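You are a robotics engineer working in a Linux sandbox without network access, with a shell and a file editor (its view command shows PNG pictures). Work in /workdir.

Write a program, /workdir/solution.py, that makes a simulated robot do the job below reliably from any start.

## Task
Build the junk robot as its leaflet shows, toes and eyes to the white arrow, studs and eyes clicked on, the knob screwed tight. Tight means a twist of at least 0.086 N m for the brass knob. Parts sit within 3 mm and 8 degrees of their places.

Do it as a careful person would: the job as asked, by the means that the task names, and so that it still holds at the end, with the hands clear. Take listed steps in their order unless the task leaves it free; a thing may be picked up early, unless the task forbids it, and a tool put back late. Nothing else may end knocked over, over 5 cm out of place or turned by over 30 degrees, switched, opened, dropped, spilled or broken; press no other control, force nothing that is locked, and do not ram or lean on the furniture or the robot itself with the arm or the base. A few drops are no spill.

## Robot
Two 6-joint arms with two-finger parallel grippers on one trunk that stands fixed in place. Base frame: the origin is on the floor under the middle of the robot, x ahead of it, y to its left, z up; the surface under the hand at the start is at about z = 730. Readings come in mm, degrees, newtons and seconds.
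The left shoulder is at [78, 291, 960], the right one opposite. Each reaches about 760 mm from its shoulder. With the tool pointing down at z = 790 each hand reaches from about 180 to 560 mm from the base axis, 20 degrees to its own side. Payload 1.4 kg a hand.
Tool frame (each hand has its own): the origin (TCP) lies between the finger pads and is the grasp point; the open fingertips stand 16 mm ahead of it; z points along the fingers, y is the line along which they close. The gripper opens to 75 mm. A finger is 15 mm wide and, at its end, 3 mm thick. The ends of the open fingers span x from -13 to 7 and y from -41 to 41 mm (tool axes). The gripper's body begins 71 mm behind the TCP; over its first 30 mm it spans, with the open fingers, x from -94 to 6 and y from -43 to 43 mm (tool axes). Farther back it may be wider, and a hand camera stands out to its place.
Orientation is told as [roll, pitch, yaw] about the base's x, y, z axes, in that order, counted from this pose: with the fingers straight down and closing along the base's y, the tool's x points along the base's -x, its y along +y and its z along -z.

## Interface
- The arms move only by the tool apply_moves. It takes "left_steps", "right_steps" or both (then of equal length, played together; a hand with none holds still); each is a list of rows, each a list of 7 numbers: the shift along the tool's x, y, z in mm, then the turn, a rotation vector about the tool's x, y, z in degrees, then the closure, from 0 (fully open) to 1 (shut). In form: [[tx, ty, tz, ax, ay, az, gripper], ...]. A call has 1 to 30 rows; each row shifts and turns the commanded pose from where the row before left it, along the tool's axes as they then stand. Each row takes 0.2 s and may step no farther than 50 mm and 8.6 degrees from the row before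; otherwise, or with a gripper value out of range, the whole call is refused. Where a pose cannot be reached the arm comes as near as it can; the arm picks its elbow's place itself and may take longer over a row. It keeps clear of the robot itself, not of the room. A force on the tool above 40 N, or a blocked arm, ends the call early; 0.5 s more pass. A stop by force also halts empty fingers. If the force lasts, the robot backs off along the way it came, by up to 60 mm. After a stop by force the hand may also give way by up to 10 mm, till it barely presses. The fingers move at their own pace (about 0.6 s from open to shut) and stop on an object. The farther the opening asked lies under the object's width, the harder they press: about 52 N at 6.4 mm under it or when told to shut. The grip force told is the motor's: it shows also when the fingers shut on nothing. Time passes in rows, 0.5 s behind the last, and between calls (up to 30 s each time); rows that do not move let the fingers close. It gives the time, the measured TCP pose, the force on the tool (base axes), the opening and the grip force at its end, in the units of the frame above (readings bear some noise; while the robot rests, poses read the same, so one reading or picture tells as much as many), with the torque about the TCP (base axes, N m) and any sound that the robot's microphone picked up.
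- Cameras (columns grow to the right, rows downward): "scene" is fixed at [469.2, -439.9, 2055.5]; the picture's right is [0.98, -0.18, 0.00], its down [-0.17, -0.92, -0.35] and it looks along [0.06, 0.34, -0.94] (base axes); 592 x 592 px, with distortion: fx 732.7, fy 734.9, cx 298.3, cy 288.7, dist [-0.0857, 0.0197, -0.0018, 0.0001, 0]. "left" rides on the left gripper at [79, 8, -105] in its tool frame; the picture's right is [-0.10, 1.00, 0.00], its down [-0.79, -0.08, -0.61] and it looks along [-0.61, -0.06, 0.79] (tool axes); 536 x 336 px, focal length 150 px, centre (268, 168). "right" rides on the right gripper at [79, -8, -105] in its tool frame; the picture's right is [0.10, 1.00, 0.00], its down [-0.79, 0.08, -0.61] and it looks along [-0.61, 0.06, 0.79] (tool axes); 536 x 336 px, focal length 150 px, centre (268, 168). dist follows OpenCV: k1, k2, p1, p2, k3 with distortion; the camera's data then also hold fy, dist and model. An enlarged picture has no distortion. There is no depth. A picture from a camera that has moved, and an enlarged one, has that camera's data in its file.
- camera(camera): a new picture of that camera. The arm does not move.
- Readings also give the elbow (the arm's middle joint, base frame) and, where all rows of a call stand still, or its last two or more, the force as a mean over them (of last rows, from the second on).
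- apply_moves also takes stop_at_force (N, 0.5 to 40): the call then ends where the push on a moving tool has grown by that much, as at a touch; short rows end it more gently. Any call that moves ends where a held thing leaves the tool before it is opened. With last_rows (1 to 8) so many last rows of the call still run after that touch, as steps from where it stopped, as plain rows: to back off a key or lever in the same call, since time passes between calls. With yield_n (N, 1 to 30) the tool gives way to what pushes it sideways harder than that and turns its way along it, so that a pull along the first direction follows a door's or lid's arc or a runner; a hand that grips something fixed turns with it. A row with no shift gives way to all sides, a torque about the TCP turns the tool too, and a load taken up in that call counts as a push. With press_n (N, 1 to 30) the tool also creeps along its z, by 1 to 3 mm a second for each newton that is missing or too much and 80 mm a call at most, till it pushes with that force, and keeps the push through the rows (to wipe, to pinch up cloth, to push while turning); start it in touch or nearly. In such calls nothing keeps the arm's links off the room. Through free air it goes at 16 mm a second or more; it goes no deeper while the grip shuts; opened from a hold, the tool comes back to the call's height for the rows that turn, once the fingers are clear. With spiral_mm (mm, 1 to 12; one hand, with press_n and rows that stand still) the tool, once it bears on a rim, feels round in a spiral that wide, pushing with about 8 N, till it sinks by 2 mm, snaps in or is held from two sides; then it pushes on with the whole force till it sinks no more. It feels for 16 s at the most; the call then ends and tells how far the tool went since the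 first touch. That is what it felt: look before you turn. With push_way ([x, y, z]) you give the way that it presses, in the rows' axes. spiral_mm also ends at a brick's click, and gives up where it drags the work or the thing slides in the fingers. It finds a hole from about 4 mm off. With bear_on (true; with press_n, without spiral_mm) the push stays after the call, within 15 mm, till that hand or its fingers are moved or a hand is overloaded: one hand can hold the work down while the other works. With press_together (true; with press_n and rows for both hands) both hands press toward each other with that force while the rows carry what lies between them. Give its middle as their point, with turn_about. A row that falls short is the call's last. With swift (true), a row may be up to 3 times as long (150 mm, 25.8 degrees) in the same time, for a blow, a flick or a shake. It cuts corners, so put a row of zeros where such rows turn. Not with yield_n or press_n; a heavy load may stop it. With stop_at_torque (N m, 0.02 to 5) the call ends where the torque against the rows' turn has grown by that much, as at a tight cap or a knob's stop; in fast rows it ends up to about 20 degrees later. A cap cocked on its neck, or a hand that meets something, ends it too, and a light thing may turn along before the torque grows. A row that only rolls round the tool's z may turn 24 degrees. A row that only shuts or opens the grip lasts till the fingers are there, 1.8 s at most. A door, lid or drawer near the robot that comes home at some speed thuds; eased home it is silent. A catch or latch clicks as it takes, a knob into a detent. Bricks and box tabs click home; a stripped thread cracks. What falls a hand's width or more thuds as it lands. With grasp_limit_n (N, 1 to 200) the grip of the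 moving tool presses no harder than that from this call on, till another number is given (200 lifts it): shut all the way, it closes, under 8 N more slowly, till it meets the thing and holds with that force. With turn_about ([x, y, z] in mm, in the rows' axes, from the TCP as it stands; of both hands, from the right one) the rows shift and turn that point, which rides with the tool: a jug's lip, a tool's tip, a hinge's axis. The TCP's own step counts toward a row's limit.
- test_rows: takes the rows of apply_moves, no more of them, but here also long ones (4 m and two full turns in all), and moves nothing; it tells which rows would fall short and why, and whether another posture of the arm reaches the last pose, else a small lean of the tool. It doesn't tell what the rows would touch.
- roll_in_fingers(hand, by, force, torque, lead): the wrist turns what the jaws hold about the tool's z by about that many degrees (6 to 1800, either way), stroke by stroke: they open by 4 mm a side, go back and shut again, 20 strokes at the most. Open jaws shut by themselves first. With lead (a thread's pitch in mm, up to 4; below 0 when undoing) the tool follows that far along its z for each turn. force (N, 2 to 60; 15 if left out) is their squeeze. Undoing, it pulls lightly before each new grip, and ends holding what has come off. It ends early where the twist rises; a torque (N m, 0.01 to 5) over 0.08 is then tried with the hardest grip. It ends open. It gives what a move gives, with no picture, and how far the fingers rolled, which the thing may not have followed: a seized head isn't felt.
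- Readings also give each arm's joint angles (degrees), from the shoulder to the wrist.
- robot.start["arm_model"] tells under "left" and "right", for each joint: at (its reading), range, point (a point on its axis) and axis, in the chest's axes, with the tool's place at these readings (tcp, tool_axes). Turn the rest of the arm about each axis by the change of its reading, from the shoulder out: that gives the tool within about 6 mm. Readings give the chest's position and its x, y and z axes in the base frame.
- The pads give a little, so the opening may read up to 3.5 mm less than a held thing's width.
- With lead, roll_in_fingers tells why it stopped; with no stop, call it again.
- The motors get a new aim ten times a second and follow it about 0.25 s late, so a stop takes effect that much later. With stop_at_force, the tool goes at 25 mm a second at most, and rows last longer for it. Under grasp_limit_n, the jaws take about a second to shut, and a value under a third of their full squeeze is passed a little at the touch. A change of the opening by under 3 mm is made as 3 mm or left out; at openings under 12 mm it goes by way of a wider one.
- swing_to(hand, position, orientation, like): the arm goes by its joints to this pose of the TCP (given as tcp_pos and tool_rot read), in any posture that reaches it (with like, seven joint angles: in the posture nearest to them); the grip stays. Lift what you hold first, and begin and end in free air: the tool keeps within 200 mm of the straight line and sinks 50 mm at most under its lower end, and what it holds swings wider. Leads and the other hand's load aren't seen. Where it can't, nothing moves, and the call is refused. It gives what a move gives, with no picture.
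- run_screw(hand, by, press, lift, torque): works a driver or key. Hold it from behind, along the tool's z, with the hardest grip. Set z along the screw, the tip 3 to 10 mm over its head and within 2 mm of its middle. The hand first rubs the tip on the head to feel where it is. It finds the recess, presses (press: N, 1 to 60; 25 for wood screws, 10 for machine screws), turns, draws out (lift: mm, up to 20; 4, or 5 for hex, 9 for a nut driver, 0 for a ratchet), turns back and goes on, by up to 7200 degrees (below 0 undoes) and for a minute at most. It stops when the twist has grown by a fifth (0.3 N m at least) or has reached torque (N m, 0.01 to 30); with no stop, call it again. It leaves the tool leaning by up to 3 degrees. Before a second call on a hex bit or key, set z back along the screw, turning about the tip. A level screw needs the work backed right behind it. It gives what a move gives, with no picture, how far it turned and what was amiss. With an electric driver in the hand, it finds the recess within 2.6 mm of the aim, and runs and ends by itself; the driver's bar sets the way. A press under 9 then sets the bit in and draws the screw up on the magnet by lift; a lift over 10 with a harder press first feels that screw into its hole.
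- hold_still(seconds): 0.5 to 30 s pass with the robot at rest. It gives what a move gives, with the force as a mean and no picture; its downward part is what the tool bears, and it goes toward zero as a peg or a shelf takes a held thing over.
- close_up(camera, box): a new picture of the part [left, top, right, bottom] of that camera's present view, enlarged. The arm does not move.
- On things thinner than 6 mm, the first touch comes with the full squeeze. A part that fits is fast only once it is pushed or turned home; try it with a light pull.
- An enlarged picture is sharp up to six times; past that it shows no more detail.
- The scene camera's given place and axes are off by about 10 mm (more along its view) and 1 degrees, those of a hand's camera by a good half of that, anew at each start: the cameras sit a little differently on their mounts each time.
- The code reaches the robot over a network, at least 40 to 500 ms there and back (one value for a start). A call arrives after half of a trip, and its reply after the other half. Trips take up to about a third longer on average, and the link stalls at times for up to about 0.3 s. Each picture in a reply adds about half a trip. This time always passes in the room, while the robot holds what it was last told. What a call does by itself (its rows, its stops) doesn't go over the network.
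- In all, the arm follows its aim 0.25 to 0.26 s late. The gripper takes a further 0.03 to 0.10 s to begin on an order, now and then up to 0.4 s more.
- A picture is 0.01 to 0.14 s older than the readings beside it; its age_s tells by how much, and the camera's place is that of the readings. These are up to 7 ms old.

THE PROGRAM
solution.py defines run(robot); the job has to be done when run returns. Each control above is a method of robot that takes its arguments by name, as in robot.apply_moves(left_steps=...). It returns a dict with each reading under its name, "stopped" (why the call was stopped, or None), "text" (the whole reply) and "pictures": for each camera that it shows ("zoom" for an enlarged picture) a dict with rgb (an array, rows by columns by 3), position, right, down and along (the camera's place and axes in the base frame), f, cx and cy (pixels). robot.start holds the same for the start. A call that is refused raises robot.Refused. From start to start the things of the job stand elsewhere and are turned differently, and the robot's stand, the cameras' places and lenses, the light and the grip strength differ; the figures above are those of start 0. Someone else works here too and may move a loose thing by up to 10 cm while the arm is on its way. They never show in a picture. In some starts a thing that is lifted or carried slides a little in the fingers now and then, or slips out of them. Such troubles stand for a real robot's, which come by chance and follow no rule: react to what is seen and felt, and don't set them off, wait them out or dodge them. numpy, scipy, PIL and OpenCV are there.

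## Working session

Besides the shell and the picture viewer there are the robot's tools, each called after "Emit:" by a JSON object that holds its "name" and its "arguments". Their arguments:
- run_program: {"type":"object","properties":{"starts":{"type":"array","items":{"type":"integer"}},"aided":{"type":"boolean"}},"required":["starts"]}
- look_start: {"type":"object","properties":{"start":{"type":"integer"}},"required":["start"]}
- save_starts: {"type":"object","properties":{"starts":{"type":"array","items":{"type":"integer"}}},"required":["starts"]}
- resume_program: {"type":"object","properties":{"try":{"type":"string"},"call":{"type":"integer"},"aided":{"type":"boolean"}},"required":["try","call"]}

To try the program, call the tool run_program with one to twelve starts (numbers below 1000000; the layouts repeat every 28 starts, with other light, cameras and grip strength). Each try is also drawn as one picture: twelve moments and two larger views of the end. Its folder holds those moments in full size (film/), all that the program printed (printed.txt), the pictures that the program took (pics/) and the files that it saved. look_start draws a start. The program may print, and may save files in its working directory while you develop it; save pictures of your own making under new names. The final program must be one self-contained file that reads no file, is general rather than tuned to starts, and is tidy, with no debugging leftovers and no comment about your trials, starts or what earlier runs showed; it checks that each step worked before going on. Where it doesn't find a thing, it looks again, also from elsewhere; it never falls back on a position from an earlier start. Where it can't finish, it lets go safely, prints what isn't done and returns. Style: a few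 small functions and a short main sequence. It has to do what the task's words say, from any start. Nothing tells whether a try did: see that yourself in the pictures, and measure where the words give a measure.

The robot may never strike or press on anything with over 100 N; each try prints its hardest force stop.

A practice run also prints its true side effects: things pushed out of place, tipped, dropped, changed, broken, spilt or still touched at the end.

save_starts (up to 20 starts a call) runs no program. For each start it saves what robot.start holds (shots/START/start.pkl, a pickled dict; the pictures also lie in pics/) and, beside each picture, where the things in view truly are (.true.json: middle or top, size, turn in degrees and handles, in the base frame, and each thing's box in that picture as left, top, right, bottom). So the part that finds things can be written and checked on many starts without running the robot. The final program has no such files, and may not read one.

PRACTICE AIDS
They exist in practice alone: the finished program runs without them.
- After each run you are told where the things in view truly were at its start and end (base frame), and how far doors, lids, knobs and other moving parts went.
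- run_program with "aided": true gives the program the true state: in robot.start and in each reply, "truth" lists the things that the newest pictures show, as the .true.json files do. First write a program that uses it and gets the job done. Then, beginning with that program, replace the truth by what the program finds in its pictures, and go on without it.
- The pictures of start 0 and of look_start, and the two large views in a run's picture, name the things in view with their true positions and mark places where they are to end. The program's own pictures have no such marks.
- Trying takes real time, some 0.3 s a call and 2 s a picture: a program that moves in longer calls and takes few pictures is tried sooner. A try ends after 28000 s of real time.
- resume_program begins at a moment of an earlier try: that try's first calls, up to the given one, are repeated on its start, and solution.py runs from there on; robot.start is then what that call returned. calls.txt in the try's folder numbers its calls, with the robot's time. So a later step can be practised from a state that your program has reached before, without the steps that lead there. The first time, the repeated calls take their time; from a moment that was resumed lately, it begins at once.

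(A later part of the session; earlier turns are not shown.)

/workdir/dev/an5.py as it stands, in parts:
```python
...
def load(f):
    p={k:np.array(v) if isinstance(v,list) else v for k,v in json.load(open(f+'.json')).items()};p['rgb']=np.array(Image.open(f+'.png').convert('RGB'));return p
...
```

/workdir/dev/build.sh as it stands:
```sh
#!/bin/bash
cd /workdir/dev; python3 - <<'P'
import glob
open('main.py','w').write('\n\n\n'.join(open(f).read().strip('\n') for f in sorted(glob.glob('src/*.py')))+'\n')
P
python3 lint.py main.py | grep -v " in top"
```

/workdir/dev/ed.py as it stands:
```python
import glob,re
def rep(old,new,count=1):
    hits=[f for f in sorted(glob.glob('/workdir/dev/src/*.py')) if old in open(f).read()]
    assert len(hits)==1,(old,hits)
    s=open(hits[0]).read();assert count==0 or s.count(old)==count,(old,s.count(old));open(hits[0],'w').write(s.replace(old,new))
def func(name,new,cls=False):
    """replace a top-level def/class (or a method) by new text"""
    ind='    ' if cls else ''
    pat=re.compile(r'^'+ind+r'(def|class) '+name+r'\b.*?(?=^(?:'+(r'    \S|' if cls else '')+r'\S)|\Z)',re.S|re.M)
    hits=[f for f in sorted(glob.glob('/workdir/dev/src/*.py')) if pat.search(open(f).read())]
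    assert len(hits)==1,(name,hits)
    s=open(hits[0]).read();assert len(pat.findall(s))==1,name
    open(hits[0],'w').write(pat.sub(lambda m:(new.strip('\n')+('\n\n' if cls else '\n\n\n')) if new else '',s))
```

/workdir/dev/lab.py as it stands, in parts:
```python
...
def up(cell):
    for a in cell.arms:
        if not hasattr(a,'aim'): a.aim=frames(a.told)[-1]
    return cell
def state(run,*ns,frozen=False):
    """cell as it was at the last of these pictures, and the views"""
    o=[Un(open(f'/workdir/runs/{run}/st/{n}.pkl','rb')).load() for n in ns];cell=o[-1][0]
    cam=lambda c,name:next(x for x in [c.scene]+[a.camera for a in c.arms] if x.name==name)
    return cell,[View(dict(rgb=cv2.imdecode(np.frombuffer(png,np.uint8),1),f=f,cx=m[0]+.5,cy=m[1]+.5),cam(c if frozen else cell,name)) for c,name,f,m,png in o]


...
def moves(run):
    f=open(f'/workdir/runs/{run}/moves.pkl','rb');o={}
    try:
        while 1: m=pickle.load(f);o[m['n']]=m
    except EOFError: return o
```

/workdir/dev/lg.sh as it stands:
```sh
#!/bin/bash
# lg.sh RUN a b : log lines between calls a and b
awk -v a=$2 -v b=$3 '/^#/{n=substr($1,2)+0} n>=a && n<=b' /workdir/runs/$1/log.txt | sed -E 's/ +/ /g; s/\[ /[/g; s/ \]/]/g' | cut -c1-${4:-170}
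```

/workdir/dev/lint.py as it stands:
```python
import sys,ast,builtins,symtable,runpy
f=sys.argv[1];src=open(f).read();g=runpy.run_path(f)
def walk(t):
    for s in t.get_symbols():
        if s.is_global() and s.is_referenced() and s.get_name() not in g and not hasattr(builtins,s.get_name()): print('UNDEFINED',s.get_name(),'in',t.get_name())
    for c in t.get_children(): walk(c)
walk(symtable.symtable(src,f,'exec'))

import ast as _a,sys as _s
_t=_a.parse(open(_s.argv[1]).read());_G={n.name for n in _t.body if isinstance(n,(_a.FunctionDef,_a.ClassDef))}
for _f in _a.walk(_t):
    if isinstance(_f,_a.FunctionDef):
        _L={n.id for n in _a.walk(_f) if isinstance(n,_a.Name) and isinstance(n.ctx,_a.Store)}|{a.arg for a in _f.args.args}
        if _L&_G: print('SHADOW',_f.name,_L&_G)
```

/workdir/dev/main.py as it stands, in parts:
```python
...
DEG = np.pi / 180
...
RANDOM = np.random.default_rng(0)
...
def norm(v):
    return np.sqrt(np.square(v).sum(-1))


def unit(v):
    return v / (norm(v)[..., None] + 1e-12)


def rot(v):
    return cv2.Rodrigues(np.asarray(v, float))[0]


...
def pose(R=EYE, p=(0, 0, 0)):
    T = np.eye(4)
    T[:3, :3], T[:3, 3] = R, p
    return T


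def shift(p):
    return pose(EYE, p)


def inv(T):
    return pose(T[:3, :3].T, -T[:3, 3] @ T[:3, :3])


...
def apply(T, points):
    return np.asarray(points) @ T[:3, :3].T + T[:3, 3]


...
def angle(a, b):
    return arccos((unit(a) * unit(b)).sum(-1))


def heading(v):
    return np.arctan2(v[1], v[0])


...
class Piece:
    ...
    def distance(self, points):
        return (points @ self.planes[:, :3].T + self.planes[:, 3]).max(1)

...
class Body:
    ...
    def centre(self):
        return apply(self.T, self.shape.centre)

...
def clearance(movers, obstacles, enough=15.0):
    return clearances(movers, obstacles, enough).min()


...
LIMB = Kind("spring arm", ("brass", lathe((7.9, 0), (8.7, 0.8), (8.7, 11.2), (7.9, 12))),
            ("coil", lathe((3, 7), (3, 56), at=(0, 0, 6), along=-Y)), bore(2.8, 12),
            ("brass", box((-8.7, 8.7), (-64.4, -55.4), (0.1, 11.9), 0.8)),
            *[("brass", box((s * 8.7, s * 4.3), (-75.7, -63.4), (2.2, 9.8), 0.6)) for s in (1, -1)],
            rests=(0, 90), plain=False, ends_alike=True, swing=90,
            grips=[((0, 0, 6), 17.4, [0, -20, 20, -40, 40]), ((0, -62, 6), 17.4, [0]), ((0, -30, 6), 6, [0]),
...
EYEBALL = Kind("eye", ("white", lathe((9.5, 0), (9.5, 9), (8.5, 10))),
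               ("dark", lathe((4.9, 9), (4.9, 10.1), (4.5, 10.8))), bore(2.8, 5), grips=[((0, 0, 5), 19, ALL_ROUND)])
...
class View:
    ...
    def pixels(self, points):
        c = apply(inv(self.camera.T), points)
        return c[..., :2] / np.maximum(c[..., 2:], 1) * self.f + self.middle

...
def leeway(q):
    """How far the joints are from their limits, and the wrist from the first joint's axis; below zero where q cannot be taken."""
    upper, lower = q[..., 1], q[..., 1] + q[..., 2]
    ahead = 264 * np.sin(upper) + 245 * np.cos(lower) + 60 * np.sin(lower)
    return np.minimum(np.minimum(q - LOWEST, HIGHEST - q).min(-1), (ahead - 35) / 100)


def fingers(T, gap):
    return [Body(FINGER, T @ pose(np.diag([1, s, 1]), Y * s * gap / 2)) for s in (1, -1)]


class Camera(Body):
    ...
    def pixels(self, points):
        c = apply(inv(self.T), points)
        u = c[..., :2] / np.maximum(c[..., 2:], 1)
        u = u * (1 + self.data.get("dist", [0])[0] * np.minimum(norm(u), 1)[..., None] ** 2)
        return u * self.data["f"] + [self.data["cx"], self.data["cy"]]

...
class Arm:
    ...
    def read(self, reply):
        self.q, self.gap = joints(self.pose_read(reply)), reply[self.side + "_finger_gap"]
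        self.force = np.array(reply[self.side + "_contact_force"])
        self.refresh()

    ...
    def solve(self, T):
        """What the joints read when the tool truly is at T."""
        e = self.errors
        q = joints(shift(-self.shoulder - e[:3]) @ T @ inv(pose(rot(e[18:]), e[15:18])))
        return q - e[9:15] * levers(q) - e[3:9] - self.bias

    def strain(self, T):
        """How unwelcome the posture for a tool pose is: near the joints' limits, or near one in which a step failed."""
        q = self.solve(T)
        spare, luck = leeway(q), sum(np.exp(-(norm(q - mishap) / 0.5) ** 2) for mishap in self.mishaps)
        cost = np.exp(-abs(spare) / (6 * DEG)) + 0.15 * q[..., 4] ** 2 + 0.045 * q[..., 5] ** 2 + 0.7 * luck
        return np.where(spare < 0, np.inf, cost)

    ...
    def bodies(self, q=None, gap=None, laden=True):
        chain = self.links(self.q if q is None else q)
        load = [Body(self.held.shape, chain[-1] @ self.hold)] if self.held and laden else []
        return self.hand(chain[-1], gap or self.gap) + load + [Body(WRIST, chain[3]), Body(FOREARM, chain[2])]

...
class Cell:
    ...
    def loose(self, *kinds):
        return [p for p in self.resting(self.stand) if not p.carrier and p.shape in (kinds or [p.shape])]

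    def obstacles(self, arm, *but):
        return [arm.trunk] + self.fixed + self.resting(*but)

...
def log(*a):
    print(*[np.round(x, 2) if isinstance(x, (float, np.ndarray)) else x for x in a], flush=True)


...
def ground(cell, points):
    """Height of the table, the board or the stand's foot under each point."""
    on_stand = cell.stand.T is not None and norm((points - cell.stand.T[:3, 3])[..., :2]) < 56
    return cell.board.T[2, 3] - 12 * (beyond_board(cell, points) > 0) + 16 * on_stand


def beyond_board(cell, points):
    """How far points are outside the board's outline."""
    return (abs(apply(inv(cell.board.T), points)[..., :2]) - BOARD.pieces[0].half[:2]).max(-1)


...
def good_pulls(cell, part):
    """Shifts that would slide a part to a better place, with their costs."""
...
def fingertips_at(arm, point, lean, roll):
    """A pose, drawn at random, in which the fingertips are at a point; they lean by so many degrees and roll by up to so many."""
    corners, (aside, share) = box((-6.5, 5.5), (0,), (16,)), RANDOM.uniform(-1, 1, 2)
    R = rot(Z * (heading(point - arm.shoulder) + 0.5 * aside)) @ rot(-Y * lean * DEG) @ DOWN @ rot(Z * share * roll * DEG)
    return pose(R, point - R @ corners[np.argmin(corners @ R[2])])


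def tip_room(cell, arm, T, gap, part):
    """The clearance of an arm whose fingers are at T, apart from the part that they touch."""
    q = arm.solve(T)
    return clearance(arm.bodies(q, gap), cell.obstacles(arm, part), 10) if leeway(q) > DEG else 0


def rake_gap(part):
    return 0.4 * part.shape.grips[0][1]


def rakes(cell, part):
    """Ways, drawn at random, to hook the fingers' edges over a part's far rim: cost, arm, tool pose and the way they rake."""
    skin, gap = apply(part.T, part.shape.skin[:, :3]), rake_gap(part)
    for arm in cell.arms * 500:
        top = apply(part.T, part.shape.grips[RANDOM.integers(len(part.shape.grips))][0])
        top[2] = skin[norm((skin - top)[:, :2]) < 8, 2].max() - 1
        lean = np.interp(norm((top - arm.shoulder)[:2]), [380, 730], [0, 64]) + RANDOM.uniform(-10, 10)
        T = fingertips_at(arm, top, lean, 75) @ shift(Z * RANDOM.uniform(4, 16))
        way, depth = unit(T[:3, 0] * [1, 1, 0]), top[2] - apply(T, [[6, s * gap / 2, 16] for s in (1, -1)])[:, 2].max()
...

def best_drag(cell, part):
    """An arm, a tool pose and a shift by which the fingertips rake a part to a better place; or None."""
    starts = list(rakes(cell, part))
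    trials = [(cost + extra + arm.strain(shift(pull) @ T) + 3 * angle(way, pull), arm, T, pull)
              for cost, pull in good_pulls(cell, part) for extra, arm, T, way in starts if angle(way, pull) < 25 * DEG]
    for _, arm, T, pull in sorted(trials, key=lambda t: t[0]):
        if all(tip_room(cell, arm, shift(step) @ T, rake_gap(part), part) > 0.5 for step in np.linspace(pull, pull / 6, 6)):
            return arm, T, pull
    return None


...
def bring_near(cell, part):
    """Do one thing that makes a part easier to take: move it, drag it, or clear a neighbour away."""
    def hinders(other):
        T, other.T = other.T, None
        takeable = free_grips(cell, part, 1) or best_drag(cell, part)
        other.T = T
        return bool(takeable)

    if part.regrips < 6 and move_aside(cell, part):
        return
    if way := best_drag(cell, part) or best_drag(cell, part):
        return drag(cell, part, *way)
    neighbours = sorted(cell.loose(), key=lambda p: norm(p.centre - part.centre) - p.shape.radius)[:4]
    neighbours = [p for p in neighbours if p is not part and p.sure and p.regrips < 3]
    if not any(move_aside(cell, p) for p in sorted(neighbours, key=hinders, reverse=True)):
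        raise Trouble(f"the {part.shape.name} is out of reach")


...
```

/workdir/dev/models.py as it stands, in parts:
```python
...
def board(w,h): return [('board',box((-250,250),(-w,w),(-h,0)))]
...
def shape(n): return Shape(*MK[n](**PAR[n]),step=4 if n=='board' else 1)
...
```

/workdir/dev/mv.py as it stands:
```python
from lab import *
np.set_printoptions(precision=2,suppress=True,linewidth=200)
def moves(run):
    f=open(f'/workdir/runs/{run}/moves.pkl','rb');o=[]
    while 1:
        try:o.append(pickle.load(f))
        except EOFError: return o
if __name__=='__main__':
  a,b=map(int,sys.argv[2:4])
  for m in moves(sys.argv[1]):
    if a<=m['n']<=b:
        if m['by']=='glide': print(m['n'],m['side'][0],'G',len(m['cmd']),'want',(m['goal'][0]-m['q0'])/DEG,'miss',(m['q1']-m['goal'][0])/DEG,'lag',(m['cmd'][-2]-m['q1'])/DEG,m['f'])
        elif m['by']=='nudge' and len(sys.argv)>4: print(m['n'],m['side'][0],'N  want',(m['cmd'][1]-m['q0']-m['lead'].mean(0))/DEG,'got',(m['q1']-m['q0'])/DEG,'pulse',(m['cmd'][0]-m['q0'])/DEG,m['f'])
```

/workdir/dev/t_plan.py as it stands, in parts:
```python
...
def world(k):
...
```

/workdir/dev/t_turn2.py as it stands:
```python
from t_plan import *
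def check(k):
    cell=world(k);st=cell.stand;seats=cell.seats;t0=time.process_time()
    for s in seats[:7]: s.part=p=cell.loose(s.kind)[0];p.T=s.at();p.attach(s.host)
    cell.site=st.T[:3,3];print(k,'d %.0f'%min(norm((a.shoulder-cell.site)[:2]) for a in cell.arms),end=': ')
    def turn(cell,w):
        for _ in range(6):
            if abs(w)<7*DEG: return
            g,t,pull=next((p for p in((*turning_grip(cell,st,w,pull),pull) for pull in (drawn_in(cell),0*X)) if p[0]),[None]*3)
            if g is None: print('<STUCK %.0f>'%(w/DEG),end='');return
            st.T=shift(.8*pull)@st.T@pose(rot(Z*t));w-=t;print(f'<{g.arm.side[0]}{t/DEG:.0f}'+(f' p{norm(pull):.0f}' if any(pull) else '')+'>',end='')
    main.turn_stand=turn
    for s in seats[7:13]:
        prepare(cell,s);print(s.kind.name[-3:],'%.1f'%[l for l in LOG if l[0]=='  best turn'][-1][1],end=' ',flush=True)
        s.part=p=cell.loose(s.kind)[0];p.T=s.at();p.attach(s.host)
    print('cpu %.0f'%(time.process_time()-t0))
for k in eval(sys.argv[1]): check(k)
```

```bash
cd /workdir/dev; cat t_rake.py | head -30; cat > e_.py <<'E'
from ed import *
func("rake_gap",'''
def rake_gap(part):
    """The opening at which both fingers catch a part; they pass on either side of a spring arm's coil."""
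    return (0.6 if part.shape is LIMB else 0.4) * part.shape.grips[0][1]


def bites(part, T, way):
    """How deep the edge of each finger would get into a part that stood still while they go from T along a way."""
    edges = apply(T, [[[5, s * (rake_gap(part) / 2 + 1), z] for z in (16, 12, 8)] for s in (1, -1)])
    points = apply(inv(part.T), edges[:, None] + np.arange(3, 19, 2)[:, None, None] * way).reshape(-1, 3)
    return -np.min([piece.distance(points) for piece in part.shape.pieces], 0).reshape(2, -1).min(1)
''')
func("rakes",'''
def rakes(cell, part, bold):
    """Ways, drawn at random, to hook the fingers' edges over a part's far rim: cost, arm, tool pose and the way they rake.

    Bold ones may go aslant, and catch the part with the very tip of one finger.
    """
    skin, gap = apply(part.T, part.shape.skin[:, :3]), rake_gap(part)
    for arm in cell.arms * (500 + 5000 * bold):
        top = apply(part.T, part.shape.grips[RANDOM.integers(len(part.shape.grips))][0])
        top[2] = skin[norm((skin - top)[:, :2]) < 8, 2].max() - 1
        lean = np.interp(norm((top - arm.shoulder)[:2]), [380, 730], [0, 64 - 3 * bold]) + RANDOM.uniform(-10, 10)
        T = fingertips_at(arm, top + bold * RANDOM.normal([0, 0, -3], 3), lean, 75) @ shift(Z * RANDOM.uniform(4 - 8 * bold, 16))
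        slant = bold * RANDOM.uniform(-0.6, 0.6)
        way, depths = rot(Z * slant) @ unit(T[:3, 0] * [1, 1, 0]), top[2] - apply(T, [[6, s * gap / 2, 16] for s in (1, -1)])[:, 2]
        if depths.min() < 0.5 or leeway(arm.solve(T)) < 0 or tip_room(cell, arm, shift(Z * 2) @ T, gap, part) < 1:
            continue
        behind = (shift(-way * by) @ T for by in np.arange(6, 60, 1.5))
        T = next((P for P in behind if clearance(fingers(P, gap), [part], 3) > 1.5), None)
        if T is not None and all(tip_room(cell, arm, shift(Z * up) @ T, gap, part) > 1 + up / 8 for up in (0, 22)):
            if not bold or bites(part, T, way).max() > 2:
                hold = bites(part, T, way).clip(0).sum() / 3 if bold else min(depths.min(), 6) / 4
                yield arm.strain(T) - hold + abs(T[2, 1]) + abs(slant), arm, T, way
''')
rep("def best_drag(cell, part):","def best_drag(cell, part, bold=False):")
rep("starts = list(rakes(cell, part))","starts = list(rakes(cell, part, bold))")
rep("best_drag(cell, part) or best_drag(cell, part):","best_drag(cell, part) or best_drag(cell, part) or best_drag(cell, part, True):")
E
python3 e_.py; bash build.sh; cat > t_.py <<'E'
from t_plan import *
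np.set_printoptions(precision=1,suppress=True,linewidth=200)
def test(cell,p):
    print(p.shape.name,p.centre,[round(norm((p.centre-a.shoulder-a.errors[:3])[:2])) for a in cell.arms])
    for bold in (0,1):
        t=time.process_time();R=list(rakes(cell,p,bold));main.rakes=lambda *a:R;w=best_drag(cell,p,bold);main.rakes=rakes
        print(' bold',bold,len(R),'%.0fs'%(time.process_time()-t),w and (w[0].side,apply(w[1],[6,0,16])-p.centre,'pull',w[2],w[0].solve(w[1])/DEG,bites(p,w[1],unit(w[2]))),flush=True)
cell=load('../tmp/eye10.pkl');test(cell,cell.loose(EYEBALL)[0])
for k in (12,40):
    cell=world(k);L=sorted(cell.loose(LIMB),key=lambda p:p.centre[0]);L[0].T=None;test(cell,L[1])
E
python3 t_.py; cat ../tmp/tt_a.txt | tail -n +8
```

```text
from lab import *
import re
main.log=lambda *a:0
for f in sorted(glob.glob('../runs/030_start*/log.txt')):
    run=f.split('/')[2];seen=set()
    for n,name in re.findall(r'#(\d+) drag (.*?) (?:left|right)',open(f).read())[:3]:
        n=max(k for k in range(int(n)+1) if os.path.exists(f'../runs/{run}/st/{k}.pkl'));n=next(k for k in range(n+1,n+30) if os.path.exists(f'../runs/{run}/st/{k}.pkl'))
        cell,(v,)=state(run,n);up(cell)
        part=min((p for p in cell.loose() if p.shape.name==name),key=lambda p:norm(v.pixels(p.centre)-v.size/2))
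        t=time.process_time();R=list(rakes(cell,part));w=best_drag(cell,part)
        print(run[9:],n,name,part.centre.round(),'board',apply(inv(cell.board.T),part.centre).round(),len(R),w and (w[0].side,(apply(w[1],Z*16)-part.centre).round(),w[2].round(),round(angle(w[1][:3,2],-Z)/DEG)),'%.0fs'%(time.process_time()-t))
eye [719.4   5.1 740.2] [724, 727]
 bold 0 0 1s None
 bold 1 10 7s None
spring arm [723.    7.  747.9] [725, 731]
 bold 0 0 1s None
 bold 1 19 6s ('right', array([-11.8, -12.5,   1.2]), 'pull', array([ -69.1, -109.5,    0. ]), array([ 26.3,  78.1, -39. ,  -9.6,   3.7, -46.9]), array([3.3, 0.4]))
spring arm [723.    7.  736.1] [725, 731]
 bold 0 0 1s None
 bold 1 0 5s None
2 d 423: tud 0.3 tud 0.4 cog 0.7 <l20>arm 1.2 <l-30>arm 1.2 <l20>cog 1.0 cpu 14
3 d 460: tud 0.3 tud 0.5 cog 0.9 <l20>arm 1.2 <l-30>arm 1.3 <l20>cog 1.1 cpu 17
4 d 394: tud 0.4 tud 0.4 <l20>cog 1.2 <l30>arm 1.4 <l-40>arm 1.0 cog 0.7 cpu 20
5 d 425: tud 0.3 tud 0.5 <l-30>cog 1.1 <l10>arm 1.2 <l-30>arm 1.2 <l20>cog 1.0 cpu 20
8 d 442: tud 0.3 tud 0.5 cog 0.6 <l10>arm 1.1 <l-20>arm 1.2 <l20>cog 1.0 cpu 14
```

```bash
cd /workdir/dev; cat > t_.py <<'E'
from t_plan import *
np.set_printoptions(precision=1,suppress=True,linewidth=200)
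cell=load('../tmp/eye10.pkl');p=cell.loose(EYEBALL)[0];B=cell.board.T[:3,:3]
R=list(rakes(cell,p,1));P=good_pulls(cell,p)
print(sorted(round(heading(u@B)/DEG) for c,u in P)[::8])
for c,a,T,w in R: print(a.side,'%.1f'%c,(apply(T,[6,0,16])-p.centre)@B,'way %.0f'%(heading(w@B)/DEG),a.solve(T)/DEG,bites(p,T,w),np.array([tip_room(cell,a,shift(w*s)@T,7.6,p) for s in (0,5,10,20,40)]),np.array([leeway(a.solve(shift(w*s)@T))/DEG for s in (0,10,40)]))
cell=world(40);L=sorted(cell.loose(LIMB),key=lambda p:p.centre[0]);p=L[1];B=cell.board.T[:3,:3]
print(apply(inv(cell.board.T),apply(p.T,[[0,0,6],[0,-70,6]])),apply(p.T,[[0,0,6],[0,-70,6]]))
for a in cell.arms: print(norm((apply(p.T,[[0,0,6],[0,-30,6],[0,-60,6],[0,-75,6]])-a.shoulder)[:,:2]),heading((p.centre-a.shoulder)@B)/DEG)
E
python3 t_.py
```

```text
[-179, -174, -167, -162, -155, -148, -141, -134, -128, -124, -117, -107, -103, -88, -86, -78, -72, -66, 130, 138, 152, 156, 164, 174, 180]
right -0.3 [ 6.8 -6.   3.7] way 143 [ 23.8  82.4 -48.3   0.7 -14.8  79. ] [0.8 4.5] [5.9 4.8 3.  0.  0. ] [  5.7   2.8 -11.3]
right -0.4 [ 4.7 -9.1  3.4] way 128 [ 22.6  80.6 -43.6  -3.9  -9.6  75.3] [1.2 4.4] [ 5.3  4.7  2.8 -0.   0. ] [ 10.4   6.2 -22.2]
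right -0.3 [ 4.5 -9.9  1.6] way 122 [ 24.4  80.7 -44.   -0.9 -16.9  86.5] [1.9 3.7] [3.6 2.6 1.1 0.  0. ] [ 10.    4.5 -22.2]
right -0.2 [11.4 -0.8  3.8] way 157 [ 23.2  83.4 -47.6  -4.7 -13.1  76.3] [-0.9  4.5] [ 3.6  3.6  3.6 -0.1 -1.8] [6.4 6.  3.8]
right 0.2 [ 9.4 -1.9  4.3] way 165 [ 24.5  84.3 -51.9   2.9 -18.   83.8] [0.4 4.8] [ 6.8  5.4  2.9 -1.2 -1.2] [2.1 2.7 3.5]
right -0.2 [ 7.3 -2.5  4.3] way 158 [ 22.   83.7 -50.2  -0.6  -7.2  73.7] [0.3 4.5] [ 7.8  6.1  3.7 -1.2 -1.2] [3.8 3.8 2.7]
right -0.5 [ 7.8 -7.1  2.8] way 140 [ 22.1  82.3 -47.5  -0.4  -8.5  78.9] [0.9 4.9] [7.  5.  3.1 0.  0. ] [  6.5   3.6 -10.1]
right 0.3 [ 9.  -2.8  1.7] way 132 [ 21.2  84.  -49.1  -4.   -4.3  69.1] [-0.4  4.7] [3.1 3.1 0.  0.  0. ] [  4.9   0.5 -22.2]
right -0.6 [11.2  0.8  2.1] way 177 [ 22.7  84.2 -48.4  -4.2 -11.1  81.3] [1.9 4.9] [ 1.8  1.8  1.8 -1.9 -3.8] [ 5.6  8.3 14.5]
right -0.4 [ 6.2 -6.6  3.8] way 145 [ 24.1  83.1 -51.    2.6 -15.1  71.2] [1.4 4.6] [6.5 4.8 0.  0.  0. ] [  3.    0.1 -15.9]
right 0.0 [13.5  0.   1.2] way 163 [ 24.9  85.2 -51.2   0.  -20.7  88.5] [0.9 4.6] [ 1.4  1.4  1.4 -1.6 -4.1] [2.8 3.  2.4]
[[269.6 141.7  -5.9]
 [262.3 211.3  -5.9]] [[702.4 -19.4 736.1]
 [745.5  35.8 736.1]]
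[717.4 724.  731.8 736.1] 20.157896993759408
[701.  727.5 754.3 767.8] 68.8463426288875
```

```bash
cd /workdir/dev; cat > t_.py <<'E'
from t_plan import *
np.set_printoptions(precision=1,suppress=True,linewidth=200)
def far_drag(cell,part,show=False):
    def plan(arm,point,x):
        R=rot(Z*(heading(point-arm.shoulder)+x[3]/150))@rot(-Y*(58*DEG+x[4]/150))@DOWN@rot(Z*x[5]/50)
        return pose(R,point+x[:3]-R@[5,0,16]),rot(Z*(heading(near-part.centre)+x[6]/50))@X*45
    def margins(arm,point,x):
        T,pull=plan(arm,point,x)
        m=[leeway(arm.solve(T))/DEG-1.5,(bites(part,T,unit(pull))@[1,1]*.15+bites(part,T,unit(pull)).max())-2.5,(50-abs(x[6]))/5]
        if min(m)>-4:
            m+=[clearance(fingers(T,gap),[part],6)-1.2]+[clearance(arm.bodies(arm.solve(shift(s)@T),gap),obst,6)-.5 for s in (0*X,pull/3,pull)]
            m+=[(ground(cell,part.centre)-ground(cell,part.centre+pull))/3+4]
        else: m+=[-6]*5
        return np.array(m)
    gap=rake_gap(part);near=min((a.shoulder for a in cell.arms),key=lambda s:norm(s-part.centre));out=[]
    for arm in cell.arms:
      obst=cell.obstacles(arm,part)
      for point in apply(part.T,[g[0] for g in part.shape.grips[:2]]):
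        for side in (1,-1):
            mean,sd=np.array([0,0,2,0,0,40*side,0.]),np.array([9,9,3,15,10,15,30.])
            for it in range(14):
                xs=mean+sd*RANDOM.standard_normal((70,7));sc=np.array([-np.log(np.exp(-margins(arm,point,x)).sum()) for x in xs])
                e=xs[np.argsort(-sc)[:10]];mean,sd=e.mean(0),.55*sd+.5*e.std(0)
            m=margins(arm,point,e[0]);T,pull=plan(arm,point,e[0]);B=cell.board.T[:3,:3]
            print(arm.side,side,'%.1f'%m.min(),m,e[0][:3]@B,'pull %.0f'%(heading(pull@B)/DEG),arm.solve(T)/DEG,bites(part,T,unit(pull)),flush=True)
cell=load('../tmp/eye10.pkl');far_drag(cell,cell.loose(EYEBALL)[0])
cell=world(40);L=sorted(cell.loose(LIMB),key=lambda p:p.centre[0]);L[0].T=None;t=time.process_time();far_drag(cell,L[1]);print(time.process_time()-t)
E
python3 t_.py
```

```text
left 1 -6.0 [10.1 -1.5 -4.  -6.  -6.  -6.  -6.  -6. ] [-7.7  6.7  4.3] pull -78 [-25.7  80.7 -42.4  -9.3  -4.2  60.7] [0.8 0.2]
left -1 -6.0 [18.4 -4.2  0.5 -6.  -6.  -6.  -6.  -6. ] [-9.5  0.5 -2.8] pull -104 [-19.8  80.  -34.1 -21.6  -1.  -62.1] [-9.  -0.3]
right 1 1.4 [7.8 1.6 2.9 4.8 5.5 4.1 1.4 4. ] [13.1 -3.4  8.4] pull 161 [ 20.8  82.3 -44.7  -7.5  -4.   77.7] [-3.3  4. ]
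right -1 1.2 [8.  1.2 3.  3.9 5.5 4.4 2.1 4. ] [16.8 -4.3  8.3] pull 162 [ 23.1  82.  -44.5 -10.8  13.7 -56.6] [ 3.8 -4.7]
left 1 -6.0 [16.1 -4.1  3.4 -6.  -6.  -6.  -6.  -6. ] [-5.7 -6.1 -2.6] pull -122 [-30.2  80.  -36.4 -19.    8.5  18.9] [-0.5 -6.8]
left -1 -6.0 [20.9 -4.   4.5 -6.  -6.  -6.  -6.  -6. ] [-4.6  4.5  4. ] pull 169 [-23.7  79.2 -31.6 -27.5  -2.  -25.9] [-5.6 -0.6]
left 1 -6.0 [ 7.3 -4.   0.7 -6.  -6.  -6.  -6.  -6. ] [-2.9  7.7 -1.2] pull 147 [-24.1  85.8 -45.2 -15.   -1.7  64.6] [-1.1 -1.7]
left -1 -6.0 [ 2.6 -4.1  6.  -6.  -6.  -6.  -6.  -6. ] [  7.9 -19.2  -0.9] pull -137 [-19.3  87.3 -49.9 -10.5  -2.6 -61.6] [-2.2 -1.1]
right 1 -0.7 [ 3.8 -0.7  1.3 -0.4  5.5  5.4  3.5  4. ] [13.9 19.5  6.9] pull -110 [ 18.2  84.7 -48.7   0.1   4.6  93.3] [-7.2  2.5]
right -1 -1.0 [ 2.  -0.6  1.2 -1.   5.5  5.5  1.7  4. ] [11.2 15.6  7.4] pull -109 [ 24.7  82.7 -50.5   1.6   6.2 -51.2] [ 2.4 -5.4]
right 1 -6.0 [11.8 -4.2  7.4 -6.  -6.  -6.  -6.  -6. ] [ 12.2 -21.2   8.4] pull -175 [ 23.5  86.4 -40.7 -27.4 -10.6  69.5] [-10.7  -0.1]
right -1 -23.7 [-23.7   3.3   9.6  -6.   -6.   -6.   -6.   -6. ] [ 9.3  5.9 -2. ] pull -162 [ 23.4  98.6 -76.2   1.3  12.5 -16.7] [4.5 4.4]
17.023244898999998
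```

```bash
cd /workdir/dev; python3 - <<'E'
s=open('t_.py').read()
s=s.replace("if min(m)>-4:","if True:").replace("m+=[(ground(cell,part.centre)-ground(cell,part.centre+pull))/3+4]","m+=[beyond_board(cell,part.centre+pull/2)-beyond_board(cell,part.centre)+4 if beyond_board(cell,part.centre)>0 else 5]").replace("range(14)","range(12)").replace("(70,7)","(60,7)").replace("part.shape.grips[:2]","part.shape.grips[:1]").replace("(50-abs(x[6]))/5","(45-abs(x[6]))/5")
open('t_.py','w').write(s)
E
python3 t_.py
```

```text
left 1 -14.6 [-14.6 -14.1   2.1   4.4 -13.6 -11.5 -11.5  -6.7] [ -7.  -13.5   4.5] pull -118 [-35.3  99.3 -67.1 -11.6  30.3  70.2] [-9.4 -8.8]
left -1 -14.6 [ -5.3  -7.2   4.6   0.5 -11.3 -12.4 -14.6 -14.1] [-8.9 -0.9  7.4] pull 177 [-17.4  86.3 -57.8   2.2 -16.2 -35.6] [-3.4 -5. ]
right 1 -1.9 [ 7.1  2.8 -1.  -1.9  2.2  1.4 -0.7 -0.3] [-0.1  3.1  5.2] pull -101 [ 23.2  82.8 -45.4  -8.2  -8.7  72.1] [0.7 4.5]
right -1 -1.8 [ 6.1  1.9 -1.2 -1.8  1.7  0.9  0.3  0.3] [-0.3  2.3  6.6] pull -99 [ 25.   82.7 -46.4  -8.3  12.2 -58.9] [ 4.1 -2.3]
left 1 -6.6 [ 2.8 -2.1 -6.6 -2.2 -0.9  1.7 -4.1 18.9] [-0.3 -0.8  9. ] pull 111 [-29.4  82.2 -49.7   3.4  -2.2  62.3] [-7.3  1.3]
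left -1 -3.0 [ 1.7 -2.5 -2.1  0.8 -3.  -2.4 -1.1  1.5] [-2.7  8.3  8.7] pull -96 [-22.   83.  -50.8   2.3  -1.7 -56.9] [ 0.9 -7. ]
right 1 -2.2 [ 5.3  0.1 -0.4 -1.8  2.3  2.3  2.3 -2.2] [7.8 3.5 2.5] pull -106 [ 17.8  82.1 -47.2   6.2   5.3  86.4] [-1.2  2.4]
right -1 -1.7 [12.4  1.4 -1.4 -1.7  5.5  5.5  2.4 -0. ] [2.4 1.9 5.6] pull -100 [ 23.7  77.4 -40.1  -2.4  10.6 -48.6] [ 3.8 -3. ]
14.515486078000002
```

```bash
cd /workdir/dev; cat > t_.py <<'E'
from t_plan import *
np.set_printoptions(precision=1,suppress=True,linewidth=200)
def test(cell,p):
  for d in (4,4,5,7):
    for a in cell.arms: a.errors[0]+=d
    print(p.shape.name,[round(norm((p.centre-a.shoulder-a.errors[:3])[:2])) for a in cell.arms],end=' ');B=cell.board.T[:3,:3]
    for bold in (0,1):
        R=list(rakes(cell,p,bold));main.rakes=lambda *a:R;w=best_drag(cell,p,bold);main.rakes=rakes
        print('|',len(R),*([w[0].side[0],(apply(w[1],[6,0,16])-p.centre)@B,'pull',w[2]@B,bites(p,w[1],unit(w[2]))] if w else []),end=' ',flush=True)
    print()
cell=load('../tmp/eye10.pkl');test(cell,cell.loose(EYEBALL)[0])
cell=world(40);L=sorted(cell.loose(LIMB),key=lambda p:p.centre[0]);L[0].T=None;test(cell,L[1])
E
python3 t_.py; grep -h "^#[0-9]* \[" ../runs/034_*/log.txt | grep -o "^#[0-9]* \[[^]]*\]" | awk '{$1="";print}' | head -20 | tr '\n' ' '
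```

```text
eye [720, 723] | 2 | 18 
eye [716, 720] | 8 | 31 r [-6.3 15.7  4.9] pull [  17.  -125.8    0. ] [0.7 0.1] 
eye [712, 715] | 13 r [9.7 1.2 4.8] pull [-53.1  31.5   0. ] [-3.2  4.6] | 43 r [-3.4 11.9  5.6] pull [   4.4 -129.6    0. ] [ 1.6 -1.5] 
eye [706, 709] | 15 r [-5.1 10.7  5.4] pull [ 32.2 -92.4   0. ] [ 3.1 -1.6] | 107 r [-1.  13.8  4.6] pull [  34.1 -121.7    0. ] [ 4.7 -3.6] 
spring arm [721, 727] | 0 | 1 
spring arm [718, 723] | 0 | 1 
spring arm [713, 719] | 0 | 2 
spring arm [707, 713] | 0 | 3 r [  2.  -15.9  -1.1] pull [ 21.  -90.2   0. ] [3.9 1.4] 
 [19.4 19.74 1.11]  [-1.13 20.32 0.13]  [ 3.44 10.77 0.06]  [-6.85 13.74 0.28]  [-15.72 -6.42 2.52]  [ 11.71 -14.23 0.85]  [ 23.63 -12.51 0.25]  [31.75 -6.32 0.45]  [-12.92 -17.51 -0.21]  [-33.47 -15.57 0.44]  [11.61 8.86 -0.21]  [ 3.14 4.87 -1.42]  [-24. -3.07 1.38]  [-14.23 1.22 1.96]  [-20.4 -19.67 0.23]  [ 7.39 -10.13 -0.88]  [-15.01 0.32 0.41]  [ 0.75 3.12 -1.09]  [ 4.38 -10.04 0.89]  [-24.58 -5.47 0.1 ] 
```

```bash
cd /workdir/dev; cat > e_.py <<'E'
from ed import *
rep("""            if not bold or bites(part, T, way).max() > 2:
                hold = bites(part, T, way).clip(0).sum() / 3 if bold else min(depths.min(), 6) / 4
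                yield arm.strain(T) - hold + abs(T[2, 1]) + abs(slant), arm, T, way
""","""            yield arm.strain(T) - bites(part, T, way).clip(0, 5).sum() / 5 + abs(T[2, 1]) + abs(slant), arm, T, way
""")
rep("""        if all(tip_room(cell, arm, shift(step) @ T, rake_gap(part), part) > 0.5 for step in np.linspace(pull, pull / 6, 6)):
""","""        rooms = (tip_room(cell, arm, shift(step) @ T, rake_gap(part), part) for step in np.linspace(pull, pull / 6, 6))
        if bites(part, T, unit(pull)).max() > 1.5 and all(gap > 0.5 for gap in rooms):
""")
rep("(500 + 5000 * bold)","(500 + 10000 * bold)")
E
python3 e_.py; bash build.sh; python3 t_.py; cat > t_rake.py <<'E'
from lab import *
import re
main.log=lambda *a:0
for f in sorted(glob.glob('../runs/03*_start*/log.txt')):
    run=f.split('/')[2];seen=set()
    for n,name in re.findall(r'#(\d+) drag (.*?) (?:left|right)',open(f).read())[:3]:
        n=max(k for k in range(int(n)+1) if os.path.exists(f'../runs/{run}/st/{k}.pkl'));n=next(k for k in range(n+1,n+30) if os.path.exists(f'../runs/{run}/st/{k}.pkl'))
        cell,(v,)=state(run,n);up(cell)
        part=min((p for p in cell.loose() if p.shape.name==name),key=lambda p:norm(v.pixels(p.centre)-v.size/2))
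        t=time.process_time();R=list(rakes(cell,part,0));w=best_drag(cell,part)
        print(run[9:],n,name,part.centre.round(),'board',apply(inv(cell.board.T),part.centre).round(),len(R),w and (w[0].side,(apply(w[1],Z*16)-part.centre).round(),w[2].round(),round(angle(w[1][:3,2],-Z)/DEG),bites(part,w[1],unit(w[2])).round(1)),'%.0fs'%(time.process_time()-t))
E
python3 t_rake.py
```

```text
eye [720, 723] | 2 | 40 
eye [716, 720] | 3 | 71 
eye [712, 715] | 10 r [-6.  10.2  5.7] pull [ 33.1 -70.1   0. ] [ 3.  -1.6] | 104 r [-1.1 15.3  5.3] pull [  33. -124.    0.] [ 4.2 -4.2] 
eye [706, 709] | 9 r [-4.6 12.1  5. ] pull [ 35.6 -46.4   0. ] [ 4.2 -2.8] | 196 r [5.4 2.6 5.5] pull [-105.9  -72.     0. ] [0.5 2.3] 
spring arm [721, 727] | 0 | 0 
spring arm [718, 723] | 0 | 1 
spring arm [713, 719] | 0 | 3 r [ -1.9 -15.8  -0.6] pull [  17.7 -123.4    0. ] [-0.  3.] 
spring arm [707, 713] | 1 r [  0.4 -21.1   0.4] pull [ 23.2 -72.3   0. ] [3.8 1.8] | 7 r [  2.  -19.5   0.4] pull [  10.4 -128.2    0. ] [2.5 1.8] 
15 1055 eye [635. -32. 740.] board [258.  31.  -2.] 319 ('right', array([16.,  5.,  7.]), array([-118.,  -25.,    0.]), 49, array([1.6, 3.1])) 7s
15 1167 eye [622. -54. 740.] board [264.   5.  -2.] 443 ('right', array([12., 16.,  3.]), array([-63., -88.,   0.]), 44, array([3. , 2.2])) 7s
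15 1197 eye [620. -52. 730.] board [261.   6. -12.] 33 ('right', array([14., 15.,  4.]), array([-70., -76.,   0.]), 46, array([3.7, 1.8])) 4s
17 173 copper shoe [688. -30. 748.] board [227.   2.   6.] 40 ('right', array([ 11., -28.,   3.]), array([-20.,  61.,   0.]), 55, array([0.7, 5.4])) 3s
17 202 copper shoe [685. -33. 748.] board [226.  -3.   6.] 40 ('right', array([  9., -29.,   1.]), array([-21.,  84.,   0.]), 47, array([1.6, 5.2])) 3s
17 699 eye [737. 143. 747.] board [141. 161.   5.] 12 ('left', array([12., 14.,  2.]), array([-10., -28.,   0.]), 54, array([4.2, 0.2])) 2s
19 506 shoulder stud [694. -53. 736.] board [271.  84.  -6.] 31 ('right', array([ 6., 13.,  6.]), array([-11., -44.,   0.]), 53, array([ 5.5, -0.5])) 3s
19 531 shoulder stud [660. -74. 736.] board [262.  44.  -6.] 54 ('right', array([10., 10.,  5.]), array([-54., -69.,   0.]), 42, array([4.1, 1.5])) 4s
19 559 shoulder stud [644. -86. 735.] board [260.  24.  -7.] 104 ('right', array([14., 12.,  4.]), array([ -63., -109.,    0.]), 39, array([ 5.2, -0.9])) 4s
20 531 shoulder stud [ 639. -103.  738.] board [282.  22.  -4.] 307 ('right', array([17.,  8.,  4.]), array([-86., -53.,   0.]), 43, array([4.8, 1.2])) 5s
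20 560 shoulder stud [ 635. -103.  738.] board [279.  19.  -4.] 336 ('right', array([20., 10., -1.]), array([-73., -61.,   0.]), 45, array([ 5.2, -0.6])) 6s
150 573 spring arm [641. -94. 743.] board [276.  30.   1.] 280 ('right', array([ 9., 28.,  8.]), array([-119.,   43.,    0.]), 42, array([0.6, 5.3])) 7s
159 529 shoulder stud [670. -83. 736.] board [271.  83.  -6.] 55 ('right', array([ 8., 16.,  4.]), array([ -71., -100.,    0.]), 53, array([2.8, 3.1])) 2s
163 602 spring arm [670. -12. 748.] board [178. 106.   6.] 34 ('right', array([-6., -4.,  4.]), array([-94., -77.,   0.]), 52, array([0.8, 3.7])) 5s
166 627 spring arm [699.  18. 748.] board [228. 106.   6.] 10 ('right', array([ -4., -34.,   1.]), array([-26.,  40.,   0.]), 50, array([0.7, 1.6])) 2s
167 592 blue bead [219. 233. 742.] board [-261.  -30.   -0.] 55 ('left', array([ -3., -17.,   4.]), array([48., 84.,  0.]), 10, array([0.4, 3.6])) 6s
167 767 spring arm [691. -29. 744.] board [255. 127.   2.] 37 ('left', array([-15., -15.,   9.]), array([-74., 103.,   0.]), 53, array([1.9, 1.4])) 2s
```

```bash
cd /workdir/dev; cat > e_.py <<'E'
from ed import *
rep("bites(part, T, way).clip(0, 5).sum() / 5 +","bites(part, T, way).clip(0, 5).sum() / 8 +")
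func("best_drag",'''
def best_drag(cell, part, bold=False):
    """An arm, a tool pose and a shift by which the fingertips rake a part to a better place; or None."""
    starts = list(rakes(cell, part, bold))
    trials = [(cost + extra + arm.strain(shift(pull) @ T) + 3 * angle(way, pull), arm, T, pull)
              for cost, pull in good_pulls(cell, part) for extra, arm, T, way in starts if angle(way, pull) < 25 * DEG]
    trials = [(cost - depths.clip(0, 5).sum() / 6, arm, T, pull) for cost, arm, T, pull in sorted(trials, key=lambda t: t[0])[:3000]
              if (depths := bites(part, T, unit(pull))).max() > 1.5]
    for _, arm, T, pull in sorted(trials, key=lambda t: t[0]):
        if all(tip_room(cell, arm, shift(step) @ T, rake_gap(part), part) > 0.5 for step in np.linspace(pull, pull / 6, 6)):
            return arm, T, pull
    return None
''')
E
python3 e_.py; bash build.sh; bash lg.sh 034_start153 785 822 150; python3 mv.py 034_start153 800 808
```

```text
#791 trim failed 13 [1.01 -5.05 1.64]
#793 work 0.48 [2.96 -4.26 8.11] [0.92 -0.61 -18.76] [0.7 -0.9 -0.6]
#796 trim 3 [-0.44 -1. -0.34]
#798 work 0.52 [1.17 -0.04 7.33] [1.74 -1.15 -20.41] [-0.4 -1.8 0.1]
#798 trim 0 [0.03 0.64 0.04]
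#801 work 0.52 [0.59 -0.11 -4.51] [1.7 -1.15 -18.57] [-1.1 -1.8 1.4]
#804 work 0.48 [0.53 -0.29 -19.71] [0.55 -0.37 -1.74] [-0.3 -1.3 -0.2]
#807 !! Trying again: the left arm has met something
802 l G 29 want [  2.51   4.89 -23.56  50.     7.67 -35.54] miss [-0.21 -0.49  2.77 -6.72 -0.29  4.62] lag [ 1.1   3.26 -5.19  8.92  1.8  -6.27] [-0.3 -1.3 -0.2]
806 l G 10 want [ -4.45  -0.78  -3.45  15.8    1.19 -12.27] miss [ 0.06 -1.88  3.69 -6.1  -0.57  4.11] lag [-0.2   0.92 -6.11  8.3   2.07 -5.76] [ 0.3 -0.3  0.1]Traceback (most recent call last):
  File "/workdir/dev/mv.py", line 12, in <module>
    if m['by']=='glide': print(m['n'],m['side'][0],'G',len(m['cmd']),'want',(m['goal'][0]-m['q0'])/DEG,'miss',(m['q1']-m['goal'][0])/DEG,'lag',(m['cmd'][-2]-m['q1'])/DEG,m['f'])
                                                                             ~~~~~~~~~^^^
TypeError: 'NoneType' object is not subscriptable
```

```bash
cd /workdir/dev; (timeout 400 python3 t_turn2.py "[23,17,52,53]" > ../tmp/tt_a.txt 2>&1 &); timeout 300 python3 t_rake.py | cut -c1-30,70-200; cat ../tmp/tt_a.txt
```

```text
15 1055 eye [635. -32. 740.] bay([16.,  5.,  7.]), array([-118.,  -25.,    0.]), 49, array([1.6, 3.1])) 7s
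15 1167 eye [622. -54. 740.] bay([12., 16.,  3.]), array([-63., -88.,   0.]), 44, array([3. , 2.2])) 7s
15 1197 eye [620. -52. 730.] by([14., 15.,  4.]), array([-70., -76.,   0.]), 46, array([3.7, 1.8])) 4s
17 173 copper shoe [688. -30. ', array([ 11., -28.,   3.]), array([-20.,  61.,   0.]), 55, array([0.7, 5.4])) 3s
17 202 copper shoe [685. -33. ', array([  9., -29.,   1.]), array([-21.,  84.,   0.]), 47, array([1.6, 5.2])) 3s
17 699 eye [737. 143. 747.] bo[11., 14.,  2.]), array([-10., -23.,   0.]), 52, array([4.9, 0.5])) 2s
19 506 shoulder stud [694. -53ht', array([ 6., 13.,  6.]), array([-11., -44.,   0.]), 53, array([ 5.5, -0.5])) 3s
19 531 shoulder stud [660. -74ht', array([10., 10.,  5.]), array([-54., -69.,   0.]), 42, array([4.1, 1.5])) 4s
19 559 shoulder stud [644. -86ght', array([14., 12.,  4.]), array([ -63., -109.,    0.]), 39, array([ 5.2, -0.9])) 4s
20 531 shoulder stud [ 639. -1'right', array([17.,  8.,  4.]), array([-86., -53.,   0.]), 43, array([4.8, 1.2])) 5s
20 560 shoulder stud [ 635. -1'right', array([20., 10., -1.]), array([-73., -61.,   0.]), 45, array([ 5.2, -0.6])) 6s
150 573 spring arm [641. -94. t', array([ 27., -13.,  -8.]), array([-74., -90.,   0.]), 41, array([4.4, 2.1])) 6s
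159 529 shoulder stud [670. -8ght', array([ 8., 16.,  4.]), array([ -71., -100.,    0.]), 53, array([2.8, 3.1])) 2s
163 602 spring arm [670. -12. ', array([-5., -4.,  1.]), array([-94., -77.,   0.]), 48, array([2. , 3.9])) 4s
166 627 spring arm [699.  18. ', array([ -4., -34.,   1.]), array([-26.,  40.,   0.]), 50, array([0.7, 1.6])) 2s
167 592 blue bead [219. 233. 7t', array([ -3., -17.,   4.]), array([48., 84.,  0.]), 10, array([0.4, 3.6])) 6s
167 767 spring arm [691. -29. , array([-15., -15.,   9.]), array([-74., 103.,   0.]), 53, array([1.9, 1.4])) 2s
23 d 486: <l-100>tud 1.4 tud 0.3 <l100>cog 1.4 <l-120>arm 1.7 <l30>arm 1.3 <l90>cog 1.4 cpu 26
17 d 527: tud 0.4 <l-10 p40>tud 1.1 <l30>cog 1.1 arm 0.8 <l-68><r-22>arm 1.4 cog 0.8 cpu 17
52 d 372: tud 0.3 tud 0.4 <l20>cog 1.0 <l90>arm 1.3 <l40>arm 1.4 
```

```bash
cd /workdir/dev; bash lg.sh 034_start153 765 790 150; bash lg.sh 034_start153 808 850 150 | head -20; python3 - <<'E'
from lab import *
np.set_printoptions(precision=1,suppress=True,linewidth=200)
M=moves('034_start153')
for n in range(768,812):
    if n in M and M[n]['by']!='nudge': m=M[n];print(n,m['side'][0],m['by'],len(m['cmd']),m['q0']/DEG,m['cmd'][-1]/DEG,m['q1']/DEG,m['f'])
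E
```

```text
#766 work 0.47 [-3. -3.45 6.06] [-1.96 1.29 -7.87] [-0.6 -2.5 -0.5]
#769 work 0.52 [0.05 -1.82 14.67] [-0.21 0.14 -1.44] [0.5 -1.2 -0.4]
#775 trim failed 6 [0.6 -5.21 8.36]
#777 work 0.48 [-1.25 -9.89 9.01] [0.63 -0.42 -7.15] [1. -2.8 -2.3]
#831 seat 0.5 [-0.12 -0.34 0.94] [0.26 1.61 0.76]
#831 == ckpt clock 1324 cpu 162 real 1955
#831 ==== seat 11 spring arm
#833 best turn 1.1 30.0
#833 turn stand left 30.0 30.0
#840 sees 0.72 0.73 [-0.23 0.04 -0. -0. -0. 0.27]
#842 sees 0.72 0.69 [-0.1 -0.63 0. 0. 0. -0.16]
#847 trim 4 [0.17 -0.79 -0.02]
#848 gap 47.3 45.8 [-0.1 -0.9 0.3]
799 l glide 8 [-55.7  33.9  47.2 -35.9  59.3  87.3] [-53.1  34.8  46.2 -35.   59.8  86.5] [-53.8  34.   48.6 -39.6  58.4  89.2] [-1.1 -1.8  1.4]
802 l glide 29 [-53.8  34.   48.6 -39.6  58.4  89.2] [-50.9  39.8  24.   11.3  66.5  52.9] [-51.5  38.4  27.8   3.7  65.8  58.3] [-0.3 -1.3 -0.2]
805 l grip 1 [-51.5  38.4  27.8   3.7  65.8  58.3] [-50.9  39.8  24.   11.3  66.5  52.9] [-51.5  38.4  27.8   3.6  65.8  58.2] [ 0.3 -0.4  0. ]
806 l glide 10 [-51.5  38.4  27.8   3.6  65.8  58.2] [-55.5  38.5  23.4  20.4  67.4  45.2] [-55.9  35.7  28.1  13.3  66.4  50.1] [ 0.3 -0.3  0.1]
807 l glide 2 [-55.9  35.7  28.1  13.3  66.4  50.1] [-55.9  35.7  28.1  13.3  66.4  50.1] [-56.   35.3  31.6   8.   66.3  53.7] [ 1.1 -2.4 -2.2]
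810 l glide 7 [-55.9  35.3  31.6   7.5  66.3  53.9] [-55.6  34.4  30.4  10.4  66.7  53.1] [-55.7  34.   30.3  10.7  66.4  53.6] [ 0.1 -0.3  0.9]
```

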